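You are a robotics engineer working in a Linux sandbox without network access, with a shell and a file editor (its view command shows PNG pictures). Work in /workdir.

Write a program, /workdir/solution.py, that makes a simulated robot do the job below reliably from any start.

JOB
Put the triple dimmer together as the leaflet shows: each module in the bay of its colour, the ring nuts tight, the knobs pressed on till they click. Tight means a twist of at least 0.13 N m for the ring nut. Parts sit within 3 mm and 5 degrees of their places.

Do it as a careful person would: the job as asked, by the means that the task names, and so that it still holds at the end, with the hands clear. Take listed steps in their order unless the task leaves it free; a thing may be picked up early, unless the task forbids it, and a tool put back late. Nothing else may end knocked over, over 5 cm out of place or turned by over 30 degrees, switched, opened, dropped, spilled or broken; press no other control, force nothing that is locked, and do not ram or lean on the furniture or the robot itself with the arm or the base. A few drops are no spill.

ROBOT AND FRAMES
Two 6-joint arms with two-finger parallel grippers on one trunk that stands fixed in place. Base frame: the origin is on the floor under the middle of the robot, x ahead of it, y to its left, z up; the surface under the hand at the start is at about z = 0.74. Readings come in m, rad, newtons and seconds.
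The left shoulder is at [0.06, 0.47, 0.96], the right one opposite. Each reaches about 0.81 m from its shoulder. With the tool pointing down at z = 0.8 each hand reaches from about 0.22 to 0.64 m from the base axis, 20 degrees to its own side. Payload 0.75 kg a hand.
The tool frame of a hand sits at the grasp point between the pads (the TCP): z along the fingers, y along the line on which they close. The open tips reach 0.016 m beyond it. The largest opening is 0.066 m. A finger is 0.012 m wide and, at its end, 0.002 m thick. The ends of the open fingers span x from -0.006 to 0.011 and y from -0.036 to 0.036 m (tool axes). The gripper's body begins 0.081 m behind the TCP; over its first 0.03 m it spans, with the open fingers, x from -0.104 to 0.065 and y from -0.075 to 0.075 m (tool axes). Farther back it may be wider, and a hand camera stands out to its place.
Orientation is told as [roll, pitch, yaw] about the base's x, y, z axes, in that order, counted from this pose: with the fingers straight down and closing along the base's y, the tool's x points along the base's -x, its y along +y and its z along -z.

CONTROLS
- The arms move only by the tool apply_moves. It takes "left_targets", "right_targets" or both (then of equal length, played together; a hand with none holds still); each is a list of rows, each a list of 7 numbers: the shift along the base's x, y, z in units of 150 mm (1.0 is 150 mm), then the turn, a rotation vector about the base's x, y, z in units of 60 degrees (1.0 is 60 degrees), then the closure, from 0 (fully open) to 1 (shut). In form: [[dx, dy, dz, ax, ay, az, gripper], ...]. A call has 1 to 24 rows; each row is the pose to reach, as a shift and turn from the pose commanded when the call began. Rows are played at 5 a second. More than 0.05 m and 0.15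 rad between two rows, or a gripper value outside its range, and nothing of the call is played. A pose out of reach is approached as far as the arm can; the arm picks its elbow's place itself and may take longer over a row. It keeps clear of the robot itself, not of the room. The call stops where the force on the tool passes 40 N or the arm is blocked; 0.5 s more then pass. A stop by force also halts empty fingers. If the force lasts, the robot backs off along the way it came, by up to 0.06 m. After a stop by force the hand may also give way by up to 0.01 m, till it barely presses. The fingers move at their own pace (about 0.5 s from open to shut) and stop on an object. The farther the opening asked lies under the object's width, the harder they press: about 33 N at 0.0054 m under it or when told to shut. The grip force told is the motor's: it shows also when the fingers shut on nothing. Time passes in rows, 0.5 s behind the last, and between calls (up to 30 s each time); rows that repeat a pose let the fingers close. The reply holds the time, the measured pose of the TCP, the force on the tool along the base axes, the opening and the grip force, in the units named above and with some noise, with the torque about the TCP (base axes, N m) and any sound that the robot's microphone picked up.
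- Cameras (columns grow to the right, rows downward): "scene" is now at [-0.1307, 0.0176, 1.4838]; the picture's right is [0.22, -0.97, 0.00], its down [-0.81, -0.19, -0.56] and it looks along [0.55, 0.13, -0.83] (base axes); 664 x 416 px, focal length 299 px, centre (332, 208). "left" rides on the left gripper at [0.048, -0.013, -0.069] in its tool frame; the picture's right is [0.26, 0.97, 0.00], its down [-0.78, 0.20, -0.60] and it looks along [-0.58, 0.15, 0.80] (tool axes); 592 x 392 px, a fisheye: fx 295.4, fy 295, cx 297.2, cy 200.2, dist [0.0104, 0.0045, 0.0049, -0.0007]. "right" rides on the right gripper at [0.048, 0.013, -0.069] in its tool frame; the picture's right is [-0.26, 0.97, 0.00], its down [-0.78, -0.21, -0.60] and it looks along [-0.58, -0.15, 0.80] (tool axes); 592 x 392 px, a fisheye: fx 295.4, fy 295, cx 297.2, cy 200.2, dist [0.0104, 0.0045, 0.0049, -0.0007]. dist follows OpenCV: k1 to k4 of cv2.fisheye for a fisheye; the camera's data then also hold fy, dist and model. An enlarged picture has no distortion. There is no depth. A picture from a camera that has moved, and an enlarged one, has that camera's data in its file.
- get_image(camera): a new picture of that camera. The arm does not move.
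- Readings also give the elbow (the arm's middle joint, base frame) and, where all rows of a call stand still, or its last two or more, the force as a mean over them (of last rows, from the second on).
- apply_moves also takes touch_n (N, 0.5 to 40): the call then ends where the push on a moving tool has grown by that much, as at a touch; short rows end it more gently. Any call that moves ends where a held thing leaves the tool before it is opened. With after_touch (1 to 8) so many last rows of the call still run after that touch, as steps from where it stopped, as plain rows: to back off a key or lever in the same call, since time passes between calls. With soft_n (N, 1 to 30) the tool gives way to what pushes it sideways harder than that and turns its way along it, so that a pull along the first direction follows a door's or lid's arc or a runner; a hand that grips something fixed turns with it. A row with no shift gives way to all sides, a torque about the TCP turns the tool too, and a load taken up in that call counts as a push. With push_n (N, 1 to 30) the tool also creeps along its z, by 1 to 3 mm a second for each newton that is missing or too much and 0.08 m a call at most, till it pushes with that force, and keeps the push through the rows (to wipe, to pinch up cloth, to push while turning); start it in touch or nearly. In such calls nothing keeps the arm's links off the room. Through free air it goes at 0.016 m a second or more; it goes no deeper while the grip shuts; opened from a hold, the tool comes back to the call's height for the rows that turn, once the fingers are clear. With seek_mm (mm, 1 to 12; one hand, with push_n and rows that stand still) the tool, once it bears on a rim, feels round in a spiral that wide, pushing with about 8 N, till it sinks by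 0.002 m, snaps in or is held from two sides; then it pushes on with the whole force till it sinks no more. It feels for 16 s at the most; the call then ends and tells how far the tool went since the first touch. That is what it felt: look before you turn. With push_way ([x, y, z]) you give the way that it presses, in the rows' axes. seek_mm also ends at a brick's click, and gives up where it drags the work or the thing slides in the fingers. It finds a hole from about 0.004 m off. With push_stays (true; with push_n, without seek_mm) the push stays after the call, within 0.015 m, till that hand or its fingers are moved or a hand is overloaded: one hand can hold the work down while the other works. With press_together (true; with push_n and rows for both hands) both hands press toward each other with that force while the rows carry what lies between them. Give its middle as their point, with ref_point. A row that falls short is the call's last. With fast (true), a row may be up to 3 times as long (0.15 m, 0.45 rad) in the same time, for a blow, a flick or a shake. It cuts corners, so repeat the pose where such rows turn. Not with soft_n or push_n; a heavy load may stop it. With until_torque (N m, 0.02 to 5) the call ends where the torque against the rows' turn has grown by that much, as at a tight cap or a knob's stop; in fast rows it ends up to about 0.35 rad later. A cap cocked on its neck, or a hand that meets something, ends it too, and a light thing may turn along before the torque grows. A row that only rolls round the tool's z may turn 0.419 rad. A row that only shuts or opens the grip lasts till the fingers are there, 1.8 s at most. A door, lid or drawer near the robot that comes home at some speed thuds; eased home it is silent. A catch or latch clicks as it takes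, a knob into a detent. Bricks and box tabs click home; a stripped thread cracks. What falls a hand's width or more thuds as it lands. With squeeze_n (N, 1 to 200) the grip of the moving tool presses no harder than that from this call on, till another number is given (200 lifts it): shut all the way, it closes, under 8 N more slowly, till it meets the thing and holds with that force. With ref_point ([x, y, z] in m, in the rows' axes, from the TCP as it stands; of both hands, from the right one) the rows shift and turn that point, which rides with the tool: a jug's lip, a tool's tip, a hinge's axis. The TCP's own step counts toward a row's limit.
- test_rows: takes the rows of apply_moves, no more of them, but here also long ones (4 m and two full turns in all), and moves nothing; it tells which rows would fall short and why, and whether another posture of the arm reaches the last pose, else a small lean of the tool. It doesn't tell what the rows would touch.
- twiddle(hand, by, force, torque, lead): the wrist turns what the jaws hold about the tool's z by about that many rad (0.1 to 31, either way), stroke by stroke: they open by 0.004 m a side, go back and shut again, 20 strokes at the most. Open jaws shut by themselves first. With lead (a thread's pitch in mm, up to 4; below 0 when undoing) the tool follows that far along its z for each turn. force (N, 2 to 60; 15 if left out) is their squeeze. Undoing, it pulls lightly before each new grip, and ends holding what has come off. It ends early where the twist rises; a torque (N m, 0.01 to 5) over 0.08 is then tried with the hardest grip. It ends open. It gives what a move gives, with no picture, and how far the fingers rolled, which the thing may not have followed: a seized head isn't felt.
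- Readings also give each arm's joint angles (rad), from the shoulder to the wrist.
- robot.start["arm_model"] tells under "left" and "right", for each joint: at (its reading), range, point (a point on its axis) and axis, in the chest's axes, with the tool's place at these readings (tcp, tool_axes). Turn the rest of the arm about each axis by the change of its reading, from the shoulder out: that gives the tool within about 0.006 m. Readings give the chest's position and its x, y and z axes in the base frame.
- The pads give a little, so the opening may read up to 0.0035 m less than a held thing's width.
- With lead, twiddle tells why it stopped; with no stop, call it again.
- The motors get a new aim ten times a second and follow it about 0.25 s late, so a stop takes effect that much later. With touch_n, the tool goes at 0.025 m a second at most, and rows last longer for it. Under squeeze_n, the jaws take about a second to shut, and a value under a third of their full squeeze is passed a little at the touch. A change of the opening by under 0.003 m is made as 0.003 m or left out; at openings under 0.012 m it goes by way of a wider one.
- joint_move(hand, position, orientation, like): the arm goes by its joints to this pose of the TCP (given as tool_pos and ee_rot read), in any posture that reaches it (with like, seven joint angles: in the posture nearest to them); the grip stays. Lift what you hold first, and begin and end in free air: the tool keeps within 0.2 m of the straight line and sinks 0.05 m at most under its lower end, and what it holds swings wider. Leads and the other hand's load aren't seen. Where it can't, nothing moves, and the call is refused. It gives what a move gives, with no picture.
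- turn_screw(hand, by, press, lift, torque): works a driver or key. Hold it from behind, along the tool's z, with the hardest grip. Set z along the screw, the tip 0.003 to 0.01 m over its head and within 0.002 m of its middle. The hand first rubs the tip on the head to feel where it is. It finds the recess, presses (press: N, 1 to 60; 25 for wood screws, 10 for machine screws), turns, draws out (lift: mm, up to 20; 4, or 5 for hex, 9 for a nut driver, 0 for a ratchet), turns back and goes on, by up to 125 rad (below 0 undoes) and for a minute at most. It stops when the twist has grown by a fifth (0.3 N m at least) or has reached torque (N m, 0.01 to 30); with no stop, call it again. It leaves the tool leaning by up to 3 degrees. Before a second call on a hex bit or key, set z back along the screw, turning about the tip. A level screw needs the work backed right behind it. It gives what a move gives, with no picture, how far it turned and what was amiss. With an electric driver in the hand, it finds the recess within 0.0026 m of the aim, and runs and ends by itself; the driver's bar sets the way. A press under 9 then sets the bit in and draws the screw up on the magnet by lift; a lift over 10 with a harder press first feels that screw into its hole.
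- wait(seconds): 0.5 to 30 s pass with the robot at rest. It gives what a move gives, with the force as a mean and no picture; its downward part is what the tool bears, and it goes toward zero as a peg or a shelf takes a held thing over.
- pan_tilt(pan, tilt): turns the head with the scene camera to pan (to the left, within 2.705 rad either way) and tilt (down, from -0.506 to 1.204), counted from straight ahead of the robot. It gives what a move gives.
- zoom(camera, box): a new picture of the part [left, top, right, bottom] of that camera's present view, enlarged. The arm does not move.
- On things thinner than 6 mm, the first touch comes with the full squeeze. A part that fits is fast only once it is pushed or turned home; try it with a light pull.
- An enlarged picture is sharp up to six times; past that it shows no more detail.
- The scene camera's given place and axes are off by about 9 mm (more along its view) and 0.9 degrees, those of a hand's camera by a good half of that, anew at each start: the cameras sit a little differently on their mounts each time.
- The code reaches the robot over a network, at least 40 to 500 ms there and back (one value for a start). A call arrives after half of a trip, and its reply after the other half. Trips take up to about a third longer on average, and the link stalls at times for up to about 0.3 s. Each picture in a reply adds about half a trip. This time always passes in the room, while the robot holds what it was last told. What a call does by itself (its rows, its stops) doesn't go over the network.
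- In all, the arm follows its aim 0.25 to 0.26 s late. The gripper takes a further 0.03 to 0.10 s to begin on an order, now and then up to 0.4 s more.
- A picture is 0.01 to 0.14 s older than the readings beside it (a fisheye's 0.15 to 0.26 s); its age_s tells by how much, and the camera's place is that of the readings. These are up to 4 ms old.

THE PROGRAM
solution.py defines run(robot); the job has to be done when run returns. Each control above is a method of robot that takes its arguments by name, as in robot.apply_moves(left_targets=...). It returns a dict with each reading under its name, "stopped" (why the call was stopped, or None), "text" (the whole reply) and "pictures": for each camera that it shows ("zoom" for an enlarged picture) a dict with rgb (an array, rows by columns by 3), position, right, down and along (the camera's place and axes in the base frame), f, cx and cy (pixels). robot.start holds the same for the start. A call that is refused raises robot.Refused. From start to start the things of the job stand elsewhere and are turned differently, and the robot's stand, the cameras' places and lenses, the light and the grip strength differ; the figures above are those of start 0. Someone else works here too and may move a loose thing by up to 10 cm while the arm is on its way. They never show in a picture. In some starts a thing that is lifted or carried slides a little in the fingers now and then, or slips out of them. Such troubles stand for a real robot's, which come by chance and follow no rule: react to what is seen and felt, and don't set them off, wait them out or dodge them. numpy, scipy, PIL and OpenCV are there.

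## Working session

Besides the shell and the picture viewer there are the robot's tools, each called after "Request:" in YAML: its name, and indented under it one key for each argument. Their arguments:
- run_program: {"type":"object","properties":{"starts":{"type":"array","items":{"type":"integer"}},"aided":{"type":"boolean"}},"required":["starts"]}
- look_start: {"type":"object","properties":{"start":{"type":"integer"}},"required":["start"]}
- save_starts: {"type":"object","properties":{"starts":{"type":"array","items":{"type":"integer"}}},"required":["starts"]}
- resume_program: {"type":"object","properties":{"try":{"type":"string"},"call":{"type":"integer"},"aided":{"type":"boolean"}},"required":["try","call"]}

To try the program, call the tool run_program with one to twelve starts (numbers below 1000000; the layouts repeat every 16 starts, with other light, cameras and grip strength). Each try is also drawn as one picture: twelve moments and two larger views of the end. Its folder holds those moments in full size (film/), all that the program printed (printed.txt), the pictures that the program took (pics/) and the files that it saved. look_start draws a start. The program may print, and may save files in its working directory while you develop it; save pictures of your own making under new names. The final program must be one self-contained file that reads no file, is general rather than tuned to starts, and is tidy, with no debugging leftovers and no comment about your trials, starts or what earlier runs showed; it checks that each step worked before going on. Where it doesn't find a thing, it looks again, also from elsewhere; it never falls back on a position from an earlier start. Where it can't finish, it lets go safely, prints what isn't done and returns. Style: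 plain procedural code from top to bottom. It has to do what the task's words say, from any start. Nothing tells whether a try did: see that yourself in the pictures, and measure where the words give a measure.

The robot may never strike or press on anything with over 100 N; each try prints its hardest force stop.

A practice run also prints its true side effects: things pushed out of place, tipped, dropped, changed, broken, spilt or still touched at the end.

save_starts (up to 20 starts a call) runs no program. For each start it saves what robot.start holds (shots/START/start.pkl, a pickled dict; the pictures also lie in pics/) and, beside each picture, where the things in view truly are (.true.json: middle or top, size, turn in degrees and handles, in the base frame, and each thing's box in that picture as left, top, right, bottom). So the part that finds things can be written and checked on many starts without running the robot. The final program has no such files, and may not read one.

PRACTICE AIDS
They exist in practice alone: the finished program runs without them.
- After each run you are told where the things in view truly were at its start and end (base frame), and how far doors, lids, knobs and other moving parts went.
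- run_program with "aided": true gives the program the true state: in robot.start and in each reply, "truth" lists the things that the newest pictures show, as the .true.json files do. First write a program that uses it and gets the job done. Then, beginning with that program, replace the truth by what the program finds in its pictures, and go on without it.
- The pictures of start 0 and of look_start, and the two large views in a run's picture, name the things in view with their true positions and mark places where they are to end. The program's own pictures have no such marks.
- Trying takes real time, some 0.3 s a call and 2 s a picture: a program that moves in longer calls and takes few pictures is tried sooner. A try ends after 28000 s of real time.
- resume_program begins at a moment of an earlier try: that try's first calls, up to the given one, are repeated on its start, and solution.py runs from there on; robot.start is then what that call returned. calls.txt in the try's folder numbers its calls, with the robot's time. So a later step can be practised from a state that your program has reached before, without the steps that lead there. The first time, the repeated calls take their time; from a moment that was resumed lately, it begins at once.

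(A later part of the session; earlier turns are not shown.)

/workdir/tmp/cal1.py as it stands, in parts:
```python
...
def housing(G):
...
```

Request:
run_program:
  starts: [48,49,50,51,53,54,57,58,59,60,61,63]
  aided: true

```text
start 48: the program ran to its end; ended at 2008 s after 1014 calls; force stops 0; side effects: none; picture: runs/029_start48/film.png
truly, at the start (base frame, m): blue dimmer module middle [0.246, 0.187, 0.753], turned 3.0 degrees; red dimmer module middle [0.543, 0.08, 0.778], turned -127.0 degrees; green dimmer module middle [0.498, 0.312, 0.773], turned -27.0 degrees; insulating shield middle [0.395, -0.255, 0.762], turned -90.0 degrees; brass face plate middle [0.495, -0.255, 0.762], turned -90.0 degrees; ring nut middle [0.551, -0.001, 0.756], turned -134.0 degrees; ring nut middle [0.445, 0.132, 0.756], turned -15.0 degrees; ring nut middle [0.575, 0.283, 0.756], turned -86.0 degrees; brass knob middle [0.497, 0.163, 0.764], turned -170.0 degrees; brass knob middle [0.622, 0.22, 0.754], turned -90.0 degrees; brass knob middle [0.369, 0.254, 0.764], turned -150.0 degrees; dimmer housing middle [0.43, -0.03, 0.767], turned -90.0 degrees; dimmer board middle [0.44, -0.03, 0.75], turned -90.0 degrees; grey t-shirt middle [0.403, 0.498, 0.781], its own corners (two of the hem, then the upper outer ends) [[0.534, 0.497, 0.743], [0.387, 0.474, 0.742], [0.5, 0.602, 0.741], [0.488, 0.431, 0.741]], the middle of its top edge [0.273, 0.523, 0.747], 13% lying open; leaflet middle [0.732, -0.145, 0.873], turned -92.0 degrees
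truly, at the end (base frame, m): blue dimmer module middle [0.429, 0.02, 0.783], turned -90.0 degrees; green dimmer module middle [0.43, -0.08, 0.783], turned -91.0 degrees; insulating shield middle [0.429, -0.03, 0.783], turned 90.0 degrees; brass face plate middle [0.429, -0.03, 0.786], turned -90.0 degrees; ring nut middle [0.429, 0.02, 0.792], turned -33.0 degrees; ring nut middle [0.43, -0.08, 0.792], turned -146.0 degrees; brass knob middle [0.429, 0.02, 0.801], turned 176.0 degrees; brass knob middle [0.43, -0.08, 0.801], turned -164.0 degrees; brass knob middle [0.43, -0.03, 0.801], turned -90.0 degrees; grey t-shirt middle [0.403, 0.498, 0.781], its own corners (two of the hem, then the upper outer ends) [[0.534, 0.497, 0.743], [0.387, 0.474, 0.742], [0.5, 0.602, 0.741], [0.488, 0.431, 0.741]], the middle of its top edge [0.273, 0.523, 0.747], 13% lying open
The dimmer is put together.

start 49: the program ran to its end; ended at 1812 s after 918 calls; force stops 0; side effects: none; picture: runs/029_start49/film.png
truly, at the start (base frame, m): blue dimmer module middle [0.611, 0.279, 0.773], turned -81.0 degrees; red dimmer module middle [0.391, 0.254, 0.778], turned -110.0 degrees; green dimmer module middle [0.569, 0.101, 0.778], turned -131.0 degrees; insulating shield middle [0.395, -0.205, 0.762], turned -90.0 degrees; brass face plate middle [0.495, -0.205, 0.762], turned -90.0 degrees; ring nut middle [0.575, 0.321, 0.756], turned -84.0 degrees; ring nut middle [0.373, 0.153, 0.756], turned -103.0 degrees; ring nut middle [0.563, 0.16, 0.756], turned 124.0 degrees; brass knob middle [0.445, 0.178, 0.764], turned -85.0 degrees; brass knob middle [0.584, 0.017, 0.764], turned 4.0 degrees; brass knob middle [0.306, -0.11, 0.764], turned 168.0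 degrees; dimmer housing middle [0.43, 0.02, 0.767], turned -90.0 degrees; dimmer board middle [0.44, 0.02, 0.75], turned -90.0 degrees; grey t-shirt middle [0.403, 0.548, 0.781], its own corners (two of the hem, then the upper outer ends) [[0.534, 0.547, 0.743], [0.387, 0.524, 0.742], [0.5, 0.652, 0.741], [0.488, 0.481, 0.741]], the middle of its top edge [0.273, 0.573, 0.747], 13% lying open
truly, at the end (base frame, m): blue dimmer module middle [0.429, 0.07, 0.783], turned -90.0 degrees; red dimmer module middle [0.429, 0.021, 0.783], turned -91.0 degrees; green dimmer module middle [0.43, -0.029, 0.783], turned -90.0 degrees; insulating shield middle [0.429, 0.02, 0.783], turned 90.0 degrees; brass face plate middle [0.429, 0.02, 0.786], turned -90.0 degrees; ring nut middle [0.43, -0.029, 0.792], turned -95.0 degrees; ring nut middle [0.429, 0.07, 0.792], turned -49.0 degrees; ring nut middle [0.429, 0.021, 0.792], turned 164.0 degrees; brass knob middle [0.429, 0.07, 0.801], turned -70.0 degrees; brass knob middle [0.429, 0.021, 0.801], turned -13.0 degrees; brass knob middle [0.43, -0.029, 0.801], turned 164.0 degrees; grey t-shirt middle [0.403, 0.548, 0.781], its own corners (two of the hem, then the upper outer ends) [[0.534, 0.547, 0.743], [0.387, 0.524, 0.742], [0.5, 0.652, 0.741], [0.488, 0.481, 0.741]], the middle of its top edge [0.273, 0.573, 0.747], 13% lying open
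The dimmer is put together.

start 50: the program ran to its end; ended at 2409 s after 884 calls; force stops 0; side effects: none; picture: runs/029_start50/film.png
truly, at the start (base frame, m): blue dimmer module middle [0.613, 0.254, 0.778], turned 82.0 degrees; red dimmer module middle [0.506, 0.247, 0.778], turned -152.0 degrees; green dimmer module middle [0.574, 0.071, 0.778], turned -50.0 degrees; insulating shield middle [0.445, -0.205, 0.762], turned -90.0 degrees; brass face plate middle [0.545, -0.205, 0.762], turned -90.0 degrees; ring nut middle [0.377, 0.352, 0.75], turned -178.0 degrees; ring nut middle [0.543, -0.022, 0.756], turned 52.0 degrees; ring nut middle [0.452, 0.184, 0.756], turned 114.0 degrees; brass knob middle [0.398, 0.164, 0.764], turned 135.0 degrees; brass knob middle [0.5, 0.369, 0.754], turned -6.0 degrees; brass knob middle [0.341, 0.23, 0.764], turned 29.0 degrees; dimmer housing middle [0.48, 0.02, 0.767], turned -90.0 degrees; dimmer board middle [0.49, 0.02, 0.75], turned -90.0 degrees; grey t-shirt middle [0.452, 0.548, 0.781], its own corners (two of the hem, then the upper outer ends) [[0.584, 0.547, 0.743], [0.437, 0.524, 0.742], [0.549, 0.653, 0.741], [0.537, 0.482, 0.741]], the middle of its top edge [0.323, 0.573, 0.747], 13% lying open
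truly, at the end (base frame, m): blue dimmer module middle [0.479, 0.071, 0.783], turned 89.0 degrees; red dimmer module middle [0.479, 0.021, 0.783], turned -90.0 degrees; green dimmer module middle [0.48, -0.029, 0.782], turned -90.0 degrees; insulating shield middle [0.479, 0.021, 0.783], turned -90.0 degrees; brass face plate middle [0.48, 0.021, 0.786], turned -90.0 degrees; ring nut middle [0.479, 0.021, 0.792], turned -175.0 degrees; ring nut middle [0.543, -0.022, 0.756], turned 52.0 degrees; ring nut middle [0.479, 0.071, 0.792], turned 111.0 degrees; brass knob middle [0.398, 0.164, 0.764], turned 135.0 degrees; brass knob middle [0.5, 0.369, 0.754], turned -6.0 degrees; brass knob middle [0.341, 0.23, 0.764], turned 29.0 degrees; grey t-shirt middle [0.452, 0.548, 0.781], its own corners (two of the hem, then the upper outer ends) [[0.584, 0.547, 0.743], [0.437, 0.524, 0.742], [0.549, 0.653, 0.741], [0.537, 0.482, 0.741]], the middle of its top edge [0.323, 0.573, 0.747], 13% lying open; primer spray can middle [0.004, 0.788, 0.987], turned -16.0 degrees
Not done: ring nuts, knobs

start 51: the program ran to its end; ended at 1835 s after 927 calls; force stops 0; side effects: none; picture: runs/029_start51/film.png
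truly, at the start (base frame, m): blue dimmer module middle [0.308, 0.093, 0.778], turned 31.0 degrees; red dimmer module middle [0.462, 0.087, 0.778], turned -86.0 degrees; green dimmer module middle [0.514, 0.332, 0.753], turned -178.0 degrees; insulating shield middle [0.395, -0.255, 0.762], turned -90.0 degrees; brass face plate middle [0.495, -0.255, 0.762], turned -90.0 degrees; ring nut middle [0.574, 0.234, 0.756], turned -170.0 degrees; ring nut middle [0.573, 0.115, 0.756], turned 95.0 degrees; brass knob middle [0.549, 0.074, 0.764], turned -174.0 degrees; brass knob middle [0.309, 0.354, 0.752], turned -41.0 degrees; brass knob middle [0.545, 0.159, 0.764], turned -92.0 degrees; dimmer housing middle [0.43, -0.03, 0.767], turned -90.0 degrees; dimmer board middle [0.44, -0.03, 0.75], turned -90.0 degrees; grey t-shirt middle [0.403, 0.498, 0.781], its own corners (two of the hem, then the upper outer ends) [[0.534, 0.497, 0.743], [0.387, 0.474, 0.742], [0.5, 0.602, 0.741], [0.488, 0.431, 0.741]], the middle of its top edge [0.273, 0.523, 0.747], 13% lying open
truly, at the end (base frame, m): blue dimmer module middle [0.429, 0.02, 0.783], turned 89.0 degrees; red dimmer module middle [0.429, -0.03, 0.783], turned -90.0 degrees; green dimmer module middle [0.429, -0.08, 0.783], turned -91.0 degrees; insulating shield middle [0.429, -0.03, 0.783], turned 91.0 degrees; brass face plate middle [0.429, -0.03, 0.786], turned -89.0 degrees; ring nut middle [0.429, -0.08, 0.792], turned 161.0 degrees; ring nut middle [0.429, -0.03, 0.792], turned 154.0 degrees; brass knob middle [0.429, 0.02, 0.801], turned -176.0 degrees; brass knob middle [0.429, -0.08, 0.801], turned 146.0 degrees; brass knob middle [0.429, -0.03, 0.801], turned -121.0 degrees; grey t-shirt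 middle [0.403, 0.498, 0.781], its own corners (two of the hem, then the upper outer ends) [[0.534, 0.497, 0.743], [0.387, 0.474, 0.742], [0.5, 0.602, 0.741], [0.488, 0.431, 0.741]], the middle of its top edge [0.273, 0.523, 0.747], 13% lying open
The dimmer is put together.

start 53: the program ran to its end; ended at 2055 s after 1023 calls; force stops 0; side effects: none; picture: runs/029_start53/film.png
truly, at the start (base frame, m): blue dimmer module middle [0.313, 0.186, 0.778], turned -64.0 degrees; red dimmer module middle [0.554, -0.067, 0.778], turned -9.0 degrees; green dimmer module middle [0.575, 0.252, 0.778], turned -19.0 degrees; insulating shield middle [0.395, -0.255, 0.762], turned -90.0 degrees; brass face plate middle [0.495, -0.255, 0.762], turned -90.0 degrees; ring nut middle [0.479, 0.154, 0.756], turned -46.0 degrees; ring nut middle [0.562, 0.067, 0.756], turned -144.0 degrees; brass knob middle [0.436, 0.173, 0.764], turned -94.0 degrees; brass knob middle [0.566, 0.004, 0.764], turned 4.0 degrees; brass knob middle [0.264, 0.117, 0.754], turned 89.0 degrees; dimmer housing middle [0.43, -0.03, 0.767], turned -90.0 degrees; dimmer board middle [0.44, -0.03, 0.75], turned -90.0 degrees; grey t-shirt middle [0.403, 0.498, 0.781], its own corners (two of the hem, then the upper outer ends) [[0.534, 0.497, 0.743], [0.387, 0.474, 0.742], [0.5, 0.602, 0.741], [0.488, 0.431, 0.741]], the middle of its top edge [0.273, 0.523, 0.747], 13% lying open; leaflet middle [0.724, -0.105, 0.873], turned -90.0 degrees
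truly, at the end (base frame, m): blue dimmer module middle [0.429, 0.019, 0.783], turned 90.0 degrees; red dimmer module middle [0.429, -0.03, 0.783], turned 90.0 degrees; green dimmer module middle [0.429, -0.08, 0.783], turned -90.0 degrees; insulating shield middle [0.429, -0.03, 0.783], turned -89.0 degrees; brass face plate middle [0.429, -0.03, 0.786], turned -89.0 degrees; ring nut middle [0.429, 0.019, 0.792], turned 6.0 degrees; ring nut middle [0.429, -0.08, 0.792], turned -117.0 degrees; brass knob middle [0.429, 0.019, 0.801], turned -147.0 degrees; brass knob middle [0.429, -0.03, 0.801], turned -29.0 degrees; brass knob middle [0.429, -0.08, 0.801], turned 139.0 degrees; grey t-shirt middle [0.403, 0.498, 0.781], its own corners (two of the hem, then the upper outer ends) [[0.534, 0.497, 0.743], [0.387, 0.474, 0.742], [0.5, 0.602, 0.741], [0.488, 0.431, 0.741]], the middle of its top edge [0.273, 0.523, 0.747], 13% lying open
The dimmer is put together.

start 54: the program ran to its end; ended at 2229 s after 1148 calls; force stops 0; side effects: none; picture: runs/029_start54/film.png
truly, at the start (base frame, m): blue dimmer module middle [0.644, 0.201, 0.778], turned 178.0 degrees; red dimmer module middle [0.676, 0.064, 0.778], turned -174.0 degrees; green dimmer module middle [0.581, 0.388, 0.753], turned 2.0 degrees; insulating shield middle [0.495, -0.205, 0.762], turned -90.0 degrees; brass face plate middle [0.595, -0.205, 0.762], turned -90.0 degrees; ring nut middle [0.58, 0.19, 0.756], turned 156.0 degrees; ring nut middle [0.512, 0.2, 0.756], turned 172.0 degrees; ring nut middle [0.589, 0.139, 0.756], turned 102.0 degrees; brass knob middle [0.362, 0.236, 0.754], turned -86.0 degrees; brass knob middle [0.581, 0.266, 0.764], turned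 4.0 degrees; brass knob middle [0.512, 0.159, 0.764], turned 175.0 degrees; dimmer housing middle [0.53, 0.02, 0.767], turned -90.0 degrees; dimmer board middle [0.54, 0.02, 0.75], turned -90.0 degrees; grey t-shirt middle [0.503, 0.548, 0.781], its own corners (two of the hem, then the upper outer ends) [[0.634, 0.547, 0.743], [0.487, 0.524, 0.742], [0.6, 0.652, 0.741], [0.588, 0.481, 0.741]], the middle of its top edge [0.373, 0.573, 0.747], 13% lying open
truly, at the end (base frame, m): blue dimmer module middle [0.529, 0.069, 0.783], turned 90.0 degrees; green dimmer module middle [0.529, -0.031, 0.783], turned 89.0 degrees; insulating shield middle [0.529, 0.019, 0.783], turned -91.0 degrees; brass face plate middle [0.529, 0.019, 0.786], turned -90.0 degrees; ring nut middle [0.529, 0.069, 0.792], turned -106.0 degrees; brass knob middle [0.529, -0.031, 0.801], turned 21.0 degrees; brass knob middle [0.53, 0.019, 0.801], turned -72.0 degrees; brass knob middle [0.529, 0.069, 0.801], turned -154.0 degrees; grey t-shirt middle [0.503, 0.548, 0.781], its own corners (two of the hem, then the upper outer ends) [[0.634, 0.547, 0.743], [0.487, 0.524, 0.742], [0.6, 0.652, 0.741], [0.588, 0.481, 0.741]], the middle of its top edge [0.373, 0.573, 0.747], 13% lying open
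The dimmer is put together.

start 57: the program ran to its end; ended at 2045 s after 1020 calls; force stops 1, the hardest at 40 N; side effects: none; picture: runs/029_start57/film.png
truly, at the start (base frame, m): blue dimmer module middle [0.291, 0.208, 0.778], turned -21.0 degrees; red dimmer module middle [0.371, 0.239, 0.778], turned -37.0 degrees; green dimmer module middle [0.453, 0.337, 0.753], turned -138.0 degrees; insulating shield middle [0.395, -0.255, 0.762], turned -90.0 degrees; brass face plate middle [0.495, -0.255, 0.762], turned -90.0 degrees; ring nut middle [0.293, 0.299, 0.749], turned 122.0 degrees; ring nut middle [0.445, 0.129, 0.756], turned 100.0 degrees; ring nut middle [0.559, 0.004, 0.756], turned -101.0 degrees; brass knob middle [0.538, 0.242, 0.764], turned 47.0 degrees; brass knob middle [0.491, 0.011, 0.764], turned -67.0 degrees; brass knob middle [0.4, 0.109, 0.764], turned -91.0 degrees; dimmer housing middle [0.43, -0.03, 0.767], turned -90.0 degrees; dimmer board middle [0.44, -0.03, 0.75], turned -90.0 degrees; grey t-shirt middle [0.403, 0.498, 0.781], its own corners (two of the hem, then the upper outer ends) [[0.534, 0.497, 0.743], [0.387, 0.474, 0.742], [0.5, 0.602, 0.741], [0.488, 0.431, 0.741]], the middle of its top edge [0.273, 0.523, 0.747], 13% lying open; leaflet middle [0.746, -0.07, 0.873], turned -81.0 degrees
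truly, at the end (base frame, m): blue dimmer module middle [0.43, 0.02, 0.783], turned 90.0 degrees; red dimmer module middle [0.43, -0.03, 0.783], turned 90.0 degrees; green dimmer module middle [0.43, -0.08, 0.783], turned 90.0 degrees; insulating shield middle [0.43, -0.03, 0.783], turned -91.0 degrees; brass face plate middle [0.43, -0.03, 0.786], turned -91.0 degrees; ring nut middle [0.43, -0.08, 0.792], turned 17.0 degrees; ring nut middle [0.43, 0.02, 0.792], turned 97.0 degrees; ring nut middle [0.43, -0.03, 0.792], turned -101.0 degrees; brass knob middle [0.43, -0.03, 0.801], turned -15.0 degrees; brass knob middle [0.43, -0.08, 0.801], turned -66.0 degrees; brass knob middle [0.43, 0.02, 0.801], turned -49.0 degrees; grey t-shirt middle [0.403, 0.498, 0.781], its own corners (two of the hem, then the upper outer ends) [[0.534, 0.497, 0.743], [0.387, 0.474, 0.742], [0.5, 0.602, 0.741], [0.488, 0.431, 0.741]], the middle of its top edge [0.273, 0.523, 0.747], 13% lying open
The dimmer is put together.

start 58: the program ran to its end; ended at 1928 s after 879 calls; force stops 0; side effects: none; picture: runs/029_start58/film.png
truly, at the start (base frame, m): blue dimmer module middle [0.497, -0.082, 0.778], turned 41.0 degrees; red dimmer module middle [0.473, 0.116, 0.778], turned 178.0 degrees; green dimmer module middle [0.302, 0.177, 0.778], turned -5.0 degrees; insulating shield middle [0.395, -0.255, 0.762], turned -90.0 degrees; brass face plate middle [0.495, -0.255, 0.762], turned -90.0 degrees; ring nut middle [0.487, 0.297, 0.75], turned 117.0 degrees; ring nut middle [0.436, 0.232, 0.756], turned -107.0 degrees; ring nut middle [0.368, 0.207, 0.756], turned -79.0 degrees; brass knob middle [0.61, 0.031, 0.754], turned 94.0 degrees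; brass knob middle [0.548, 0.086, 0.764], turned -26.0 degrees; brass knob middle [0.384, 0.13, 0.764], turned -134.0 degrees; dimmer housing middle [0.43, -0.03, 0.767], turned -90.0 degrees; dimmer board middle [0.44, -0.03, 0.75], turned -90.0 degrees; grey t-shirt middle [0.403, 0.498, 0.781], its own corners (two of the hem, then the upper outer ends) [[0.534, 0.497, 0.743], [0.387, 0.474, 0.742], [0.5, 0.602, 0.741], [0.488, 0.431, 0.741]], the middle of its top edge [0.273, 0.523, 0.747], 13% lying open
truly, at the end (base frame, m): blue dimmer module middle [0.429, 0.019, 0.783], turned 90.0 degrees; red dimmer module middle [0.429, -0.03, 0.783], turned 89.0 degrees; green dimmer module middle [0.43, -0.081, 0.783], turned 89.0 degrees; insulating shield middle [0.429, -0.031, 0.783], turned 90.0 degrees; brass face plate middle [0.429, -0.031, 0.786], turned -90.0 degrees; ring nut middle [0.43, -0.081, 0.792], turned -17.0 degrees; ring nut middle [0.429, 0.019, 0.792], turned -119.0 degrees; ring nut middle [0.429, -0.03, 0.792], turned 21.0 degrees; brass knob middle [0.43, -0.081, 0.801], turned 19.0 degrees; brass knob middle [0.429, -0.03, 0.801], turned -42.0 degrees; brass knob middle [0.429, 0.019, 0.801], turned -133.0 degrees; grey t-shirt middle [0.403, 0.498, 0.781], its own corners (two of the hem, then the upper outer ends) [[0.534, 0.497, 0.743], [0.387, 0.474, 0.742], [0.5, 0.602, 0.741], [0.488, 0.431, 0.741]], the middle of its top edge [0.273, 0.523, 0.747], 13% lying open
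The dimmer is put together.

start 59: the program ran to its end; ended at 1864 s after 849 calls; force stops 1, the hardest at 40 N; side effects: none; picture: runs/029_start59/film.png
truly, at the start (base frame, m): blue dimmer module middle [0.503, 0.338, 0.753], turned 162.0 degrees; red dimmer module middle [0.475, 0.11, 0.778], turned 175.0 degrees; green dimmer module middle [0.549, 0.311, 0.773], turned -12.0 degrees; insulating shield middle [0.395, -0.255, 0.762], turned -90.0 degrees; brass face plate middle [0.495, -0.255, 0.762], turned -90.0 degrees; ring nut middle [0.539, 0.238, 0.756], turned 166.0 degrees; ring nut middle [0.507, 0.166, 0.756], turned 133.0 degrees; ring nut middle [0.582, -0.13, 0.756], turned -126.0 degrees; brass knob middle [0.427, 0.138, 0.764], turned 115.0 degrees; brass knob middle [0.534, 0.061, 0.764], turned -168.0 degrees; brass knob middle [0.33, 0.252, 0.764], turned 1.0 degrees; dimmer housing middle [0.43, -0.03, 0.767], turned -90.0 degrees; dimmer board middle [0.44, -0.03, 0.75], turned -90.0 degrees; leaflet middle [0.767, -0.024, 0.873], turned -99.0 degrees; grey t-shirt middle [0.403, 0.498, 0.781], its own corners (two of the hem, then the upper outer ends) [[0.534, 0.497, 0.743], [0.387, 0.474, 0.742], [0.5, 0.602, 0.741], [0.488, 0.431, 0.741]], the middle of its top edge [0.273, 0.523, 0.747], 13% lying open
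truly, at the end (base frame, m): blue dimmer module middle [0.43, 0.02, 0.783], turned 90.0 degrees; red dimmer module middle [0.43, -0.03, 0.783], turned 89.0 degrees; green dimmer module middle [0.43, -0.079, 0.783], turned -90.0 degrees; insulating shield middle [0.43, -0.03, 0.783], turned 91.0 degrees; brass face plate middle [0.43, -0.03, 0.786], turned -89.0 degrees; ring nut middle [0.43, -0.03, 0.792], turned -161.0 degrees; ring nut middle [0.43, 0.02, 0.792], turned 164.0 degrees; brass knob middle [0.43, 0.02, 0.801], turned 117.0 degrees; brass knob middle [0.43, -0.03, 0.801], turned 164.0 degrees; brass knob middle [0.43, -0.079, 0.801], turned -148.0 degrees; grey t-shirt middle [0.403, 0.498, 0.781], its own corners (two of the hem, then the upper outer ends) [[0.534, 0.497, 0.743], [0.387, 0.474, 0.742], [0.5, 0.602, 0.741], [0.488, 0.431, 0.741]], the middle of its top edge [0.273, 0.523, 0.747], 13% lying open
The dimmer is put together.

start 60: the program ran to its end; ended at 1961 s after 1029 calls; force stops 0; side effects: none; picture: runs/029_start60/film.png
truly, at the start (base frame, m): blue dimmer module middle [0.238, 0.209, 0.753], turned -18.0 degrees; red dimmer module middle [0.586, 0.238, 0.778], turned 156.0 degrees; green dimmer module middle [0.235, 0.278, 0.753], turned 86.0 degrees; insulating shield middle [0.395, -0.255, 0.762], turned -90.0 degrees; brass face plate middle [0.495, -0.255, 0.762], turned -90.0 degrees; ring nut middle [0.509, 0.071, 0.756], turned 180.0 degrees; ring nut middle [0.524, -0.052, 0.756], turned 159.0 degrees; ring nut middle [0.581, 0.299, 0.749], turned 25.0 degrees; brass knob middle [0.307, 0.098, 0.764], turned -51.0 degrees; brass knob middle [0.585, 0.167, 0.764], turned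 89.0 degrees; brass knob middle [0.419, 0.202, 0.764], turned 84.0 degrees; dimmer housing middle [0.43, -0.03, 0.767], turned -90.0 degrees; dimmer board middle [0.44, -0.03, 0.75], turned -90.0 degrees; grey t-shirt middle [0.402, 0.498, 0.781], its own corners (two of the hem, then the upper outer ends) [[0.534, 0.497, 0.743], [0.387, 0.474, 0.742], [0.499, 0.603, 0.741], [0.487, 0.432, 0.741]], the middle of its top edge [0.273, 0.523, 0.747], 13% lying open
truly, at the end (base frame, m): blue dimmer module middle [0.429, 0.021, 0.783], turned -90.0 degrees; red dimmer module middle [0.429, -0.029, 0.783], turned 90.0 degrees; green dimmer module middle [0.429, -0.079, 0.783], turned 89.0 degrees; insulating shield middle [0.429, -0.029, 0.783], turned 91.0 degrees; brass face plate middle [0.429, -0.029, 0.786], turned -89.0 degrees; ring nut middle [0.429, 0.021, 0.792], turned -149.0 degrees; ring nut middle [0.429, -0.079, 0.792], turned -119.0 degrees; brass knob middle [0.429, -0.079, 0.801], turned -57.0 degrees; brass knob middle [0.429, -0.029, 0.801], turned 47.0 degrees; brass knob middle [0.429, 0.021, 0.801], turned 59.0 degrees; grey t-shirt middle [0.402, 0.498, 0.781], its own corners (two of the hem, then the upper outer ends) [[0.534, 0.497, 0.743], [0.387, 0.474, 0.742], [0.499, 0.603, 0.741], [0.487, 0.432, 0.741]], the middle of its top edge [0.273, 0.523, 0.747], 13% lying open
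The dimmer is put together.

start 61: the program ran to its end; ended at 1707 s after 882 calls; force stops 0; side effects: none; picture: runs/029_start61/film.png
truly, at the start (base frame, m): blue dimmer module middle [0.532, 0.21, 0.778], turned 18.0 degrees; red dimmer module middle [0.537, 0.383, 0.753], turned 166.0 degrees; green dimmer module middle [0.464, 0.085, 0.778], turned 124.0 degrees; insulating shield middle [0.345, -0.205, 0.762], turned -90.0 degrees; brass face plate middle [0.445, -0.205, 0.762], turned -90.0 degrees; ring nut middle [0.482, 0.135, 0.756], turned -117.0 degrees; ring nut middle [0.538, 0.085, 0.756], turned -80.0 degrees; ring nut middle [0.548, 0.036, 0.75], turned 153.0 degrees; brass knob middle [0.327, 0.163, 0.764], turned 11.0 degrees; brass knob middle [0.389, 0.306, 0.764], turned -135.0 degrees; brass knob middle [0.448, -0.011, 0.764], turned 25.0 degrees; dimmer housing middle [0.38, 0.02, 0.767], turned -90.0 degrees; dimmer board middle [0.39, 0.02, 0.75], turned -90.0 degrees; leaflet middle [0.696, -0.086, 0.873], turned -96.0 degrees
truly, at the end (base frame, m): blue dimmer module middle [0.379, 0.071, 0.783], turned -90.0 degrees; red dimmer module middle [0.379, 0.021, 0.783], turned 90.0 degrees; green dimmer module middle [0.38, -0.029, 0.783], turned 90.0 degrees; insulating shield middle [0.379, 0.021, 0.783], turned 91.0 degrees; brass face plate middle [0.379, 0.021, 0.786], turned -90.0 degrees; ring nut middle [0.379, 0.071, 0.792], turned -75.0 degrees; ring nut middle [0.379, 0.021, 0.792], turned -19.0 degrees; ring nut middle [0.38, -0.029, 0.792], turned 26.0 degrees; brass knob middle [0.379, 0.071, 0.801], turned 28.0 degrees; brass knob middle [0.379, 0.021, 0.801], turned -164.0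 degrees; brass knob middle [0.38, -0.029, 0.801], turned 73.0 degrees; grey t-shirt middle [0.353, 0.548, 0.781], its own corners (two of the hem, then the upper outer ends) [[0.484, 0.547, 0.743], [0.337, 0.524, 0.742], [0.45, 0.652, 0.741], [0.438, 0.481, 0.741]], the middle of its top edge [0.223, 0.573, 0.747], 13% lying open
The dimmer is put together.

start 63: the program ran to its end; ended at 1874 s after 924 calls; force stops 0; side effects: none; picture: runs/029_start63/film.png
truly, at the start (base frame, m): blue dimmer module middle [0.449, 0.115, 0.778], turned -31.0 degrees; red dimmer module middle [0.562, 0.081, 0.778], turned -13.0 degrees; green dimmer module middle [0.29, 0.34, 0.753], turned -145.0 degrees; insulating shield middle [0.395, -0.255, 0.762], turned -90.0 degrees; brass face plate middle [0.495, -0.255, 0.762], turned -90.0 degrees; ring nut middle [0.443, 0.164, 0.756], turned -84.0 degrees; ring nut middle [0.574, 0.288, 0.756], turned 43.0 degrees; ring nut middle [0.294, 0.217, 0.756], turned -174.0 degrees; brass knob middle [0.36, 0.214, 0.764], turned -41.0 degrees; brass knob middle [0.568, 0.177, 0.764], turned -122.0 degrees; brass knob middle [0.509, 0.0, 0.764], turned -60.0 degrees; dimmer housing middle [0.43, -0.03, 0.767], turned -90.0 degrees; dimmer board middle [0.44, -0.03, 0.75], turned -90.0 degrees; grey t-shirt middle [0.403, 0.498, 0.781], its own corners (two of the hem, then the upper outer ends) [[0.534, 0.497, 0.743], [0.387, 0.474, 0.742], [0.5, 0.602, 0.741], [0.488, 0.431, 0.741]], the middle of its top edge [0.273, 0.523, 0.747], 13% lying open; leaflet middle [0.747, -0.028, 0.873], turned -88.0 degrees
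truly, at the end (base frame, m): blue dimmer module middle [0.429, 0.02, 0.783], turned -90.0 degrees; red dimmer module middle [0.429, -0.029, 0.783], turned -90.0 degrees; green dimmer module middle [0.429, -0.079, 0.783], turned 89.0 degrees; insulating shield middle [0.429, -0.029, 0.783], turned 91.0 degrees; brass face plate middle [0.429, -0.029, 0.786], turned -89.0 degrees; ring nut middle [0.429, 0.02, 0.792], turned 144.0 degrees; ring nut middle [0.429, -0.079, 0.792], turned -28.0 degrees; ring nut middle [0.429, -0.029, 0.792], turned -89.0 degrees; brass knob middle [0.429, -0.029, 0.801], turned -144.0 degrees; brass knob middle [0.429, -0.079, 0.801], turned -151.0 degrees; brass knob middle [0.429, 0.02, 0.801], turned -60.0 degrees; grey t-shirt middle [0.403, 0.498, 0.781], its own corners (two of the hem, then the upper outer ends) [[0.534, 0.497, 0.743], [0.387, 0.474, 0.742], [0.5, 0.602, 0.741], [0.488, 0.431, 0.741]], the middle of its top edge [0.273, 0.523, 0.747], 13% lying open
The dimmer is put together.
```

```bash
cd /workdir
cp -r dev tmp/dev_bak_029; grep -n "LOST\|SETBACK\|STOP\|NOT FAST\|NONE\|missed\|on housing\|SAID" runs/029_start*/log.txt | grep -v "heard: snap" | sed 's/runs.029_start//; s/.log.txt//' | cut -c1-170 | head -90
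```

```text
48:272:  948 SETBACK
49:455: 1610 SETBACK
49:495: 1708 SETBACK
50:206:  952 PLAN nut NONE
50:348: 1623 PLAN nut NONE
50:362: 1679 SETBACK
50:369: 1713 PLAN nut NONE
50:374: 1742 PLAN nut NONE
50:388: 1805 SETBACK
50:395: 1841 PLAN nut NONE
50:400: 1870 PLAN nut NONE
50:414: 1939 SETBACK
50:421: 1975 PLAN nut NONE
50:426: 2006 PLAN nut NONE
50:440: 2075 SETBACK
50:447: 2113 PLAN nut NONE
50:452: 2142 PLAN nut NONE
50:466: 2203 SETBACK
50:473: 2238 PLAN nut NONE
50:478: 2267 PLAN nut NONE
50:492: 2327 SETBACK
50:499: 2360 PLAN nut NONE
50:504: 2389 PLAN nut NONE
51:395: 1564 SETBACK
53:316: 1180 SETBACK
53:418: 1591 SETBACK
53:522: 1867 STOP apply_moves stopped in row 4 (right hand): the held thing left the tool; the commanded pose is now the measured one
53:523: 1867   go_to missed right [-107.  -108.4 -157.8] [  4.6 -66.8  95.1] ['stopped in row 4 (right hand): the held thing left the tool; the commanded pose is now the 
53:524: 1869   LOST knob 0.0
53:525: 1872 SETBACK
57:406: 1401 SETBACK
57:422: 1458 SETBACK
57:553: 1917 STOP apply_moves stopped in row 2 (left hand): the force on the tool passed its limit at 40 N (the readings are from after the stop); the commanded pose is n
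57:560: 1928    #128 knob on housing q 0.50 
57:567: 1951 PLAN knob NONE
57:572: 1971 PLAN knob NONE
59:415: 1726 STOP apply_moves stopped in row 1 (left hand): the force on the tool passed its limit at 40 N (the readings are from after the stop); the commanded pose is n
60:274:  925 NOT FAST nut
60:532: 1800 SETBACK
```

```bash
cd /workdir && wc -l dev/p*.py dev/dbg.py && cat dev/build.sh && sed -n 335,375p runs/029_start50/log.txt | cut -c1-260
```

```text
   80 dev/p0_head.py
  243 dev/p1_arm.py
  105 dev/p2_shapes.py
  246 dev/p3_see.py
  130 dev/p4_room.py
   99 dev/p5_setup.py
  271 dev/p6_find.py
  147 dev/p7_plan.py
  360 dev/p8_work.py
   96 dev/dbg.py
 1777 total
#!/bin/bash
# build.sh            debug build; build.sh final -> final build; build.sh dev/eN.py -> debug build + experiment
cd /workdir
if [ "$1" = final ]; then cat dev/p[0-9]_*.py | grep -v '#DBG$' | sed 's/ #FIN$//' > solution.py
else cat dev/p[0-9]_*.py dev/dbg.py $1 | grep -v '#FIN$' > solution.py; fi
python3 -m py_compile solution.py && wc -l solution.py; python3 -m pyflakes solution.py 2>/dev/null | head
 1569   grip 18.9 23.4
 1573   stroke 1.00 tips 3.0 2.1 axis [ 4.7 -0.1] [ 4.3 -0.7] tq -0.01 Fz 0.6 w 18.5 stopped in row 10 (left hand): the torque grew by the amount
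 1575   stroke 0.19 tips 2.1 1.8 axis [ 4.3 -0.7] [ 6.8 -0.5] tq -0.10 Fz 4.4 w 18.9 
 1584     down 0 [-0.4  0.5 -1.5] 
 1588   grip 18.9 22.8
 1590   stroke 0.30 tips 3.1 2.8 axis [ 3.3 -0.5] [ 3.1 -0.7] tq 0.07 Fz 0.1 w 18.5 stopped in row 3 (left hand): the torque grew by the amount 
 1595    #91 again nut q 0.63 [-1.5  1.1  0.4] [ 0.1 -0.4 -0. ]
 1595   sits nut [-0.4  1.8  0.4] 0.5 0.0
 1595 FAST nut
 1595 TRUTH blue [-1, 51, 31] 90.0/0; red [-1, 1, 31] -90.0/0; green [0, -49, 30] -90.0/0; insulating shield [0, 1, 31] -89.0/0; face plate [0, 1, 34] -89.0/0; nut [-1, 1, 40] -174.0/0; nut [-1, 51, 40] 112.0/0; dimmer housing [-1, 1, 15] -90.0/0
 1595 CK calls 623 cpu 118
 1623 inspect #92 nut right 2 q 0.61 merit 32 rival -22 at [ 63.1 -41.5   3.9] moved [-0.2  0.3 -0.1] tilt 0.1
 1623   sits nut [ 63.1   8.5 -35.8] 0.0 0.4
 1623 PLAN nut NONE
 1623 TRUTH blue [-1, 51, 31] 90.0/0; red [-1, 1, 31] -90.0/0; green [0, -49, 30] -90.0/0; insulating shield [0, 1, 31] -89.0/0; face plate [0, 1, 34] -89.0/0; nut [-1, 1, 40] -174.0/0; nut [-1, 51, 40] 112.0/0; dimmer housing [-1, 1, 15] -90.0/0
 1623 CK calls 632 cpu 126
 1652 inspect #94 nut right 2 q 0.63 merit 35 rival -99 at [ 63.2 -41.8   4. ] moved [ 0.  -0.2  0. ] tilt 0.3
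 1652   sits nut [ 63.2   8.2 -35.8] 0.0 0.4
 1652 PLAN nut right final w19 lean 25>25 cost 2.5 to [0, -50, 42] tilt 0
 1663    #96 again nut q 0.66 [-1.   0.2  0.4] [ 0.2 -0.3 -0. ]
 1666     down 22 [-1.2  0.7 -2.6] 
 1668     down 8 [0.7 0.7 1.5] 
 1669     down -0.0 [3.6 0.8 6. ] 
 1671     down 8.0 [ 1.4 -1.7 -0.8] 
 1673     down -0.0 [ 3.3 -0.7  5.5] 
 1674     down 8.0 [ 1.8 -3.1 -1.2] 
 1676     down -0.0 [3.8 1.5 5.3] 
 1679 SETBACK
 1688    #97 housing q 0.87 [-0.5  0.9  0.1] [ 0.  -0.   0.1]
 1688 parts #98 knob [-83, 144, 13] 0; knob [-134, 213, 3] 4; knob [20, 349, 1] 91; nut [64, -42, 3] 0
 1688 TRUTH blue [-1, 51, 31] 89.0/0; red [-1, 1, 31] -90.0/0; green [0, -49, 30] -90.0/0; insulating shield [-1, 1, 31] -90.0/0; face plate [0, 1, 34] -90.0/0; nut [-1, 1, 40] -175.0/0; nut [-1, 51, 40] 111.0/0
 1688 CK calls 659 cpu 133
 1713 inspect #102 nut right 2 q 0.57 merit 27 rival -99 at [ 63.2 -41.4   3.4] moved [-0.3  0.5 -0. ] tilt 0.8
 1713   sits nut [ 63.2   8.6 -35.8] 0.0 0.4
 1713 PLAN nut NONE
 1713 TRUTH blue [-1, 51, 31] 89.0/0; red [-1, 1, 31] -90.0/0; green [0, -49, 30] -90.0/0; insulating shield [-1, 1, 31] -90.0/0; face plate [0, 1, 34] -90.0/0; nut [-1, 1, 40] -175.0/0; nut [-1, 51, 40] 111.0/0; dimmer housing [-1, 1, 15] -90.0/0
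 1713 CK calls 666 cpu 142
 1742 inspect #104 nut right 2 q 0.63 merit 34 rival -99 at [ 62.9 -41.4   3.5] moved [-0.3 -0.1 -0.5] tilt 0.7
 1742   sits nut [ 62.9   8.6 -35.8] 0.0 0.4
 1742 PLAN nut NONE
 1742 TRUTH blue [-1, 51, 31] 89.0/0; red [-1, 1, 31] -90.0/0; green [0, -49, 30] -90.0/0; insulating shield [-1, 1, 31] -90.0/0; face plate [0, 1, 34] -90.0/0; nut [-1, 1, 40] -175.0/0; nut [-1, 51, 40] 111.0/0; dimmer housing [-1, 1, 15] -90.0/0
```

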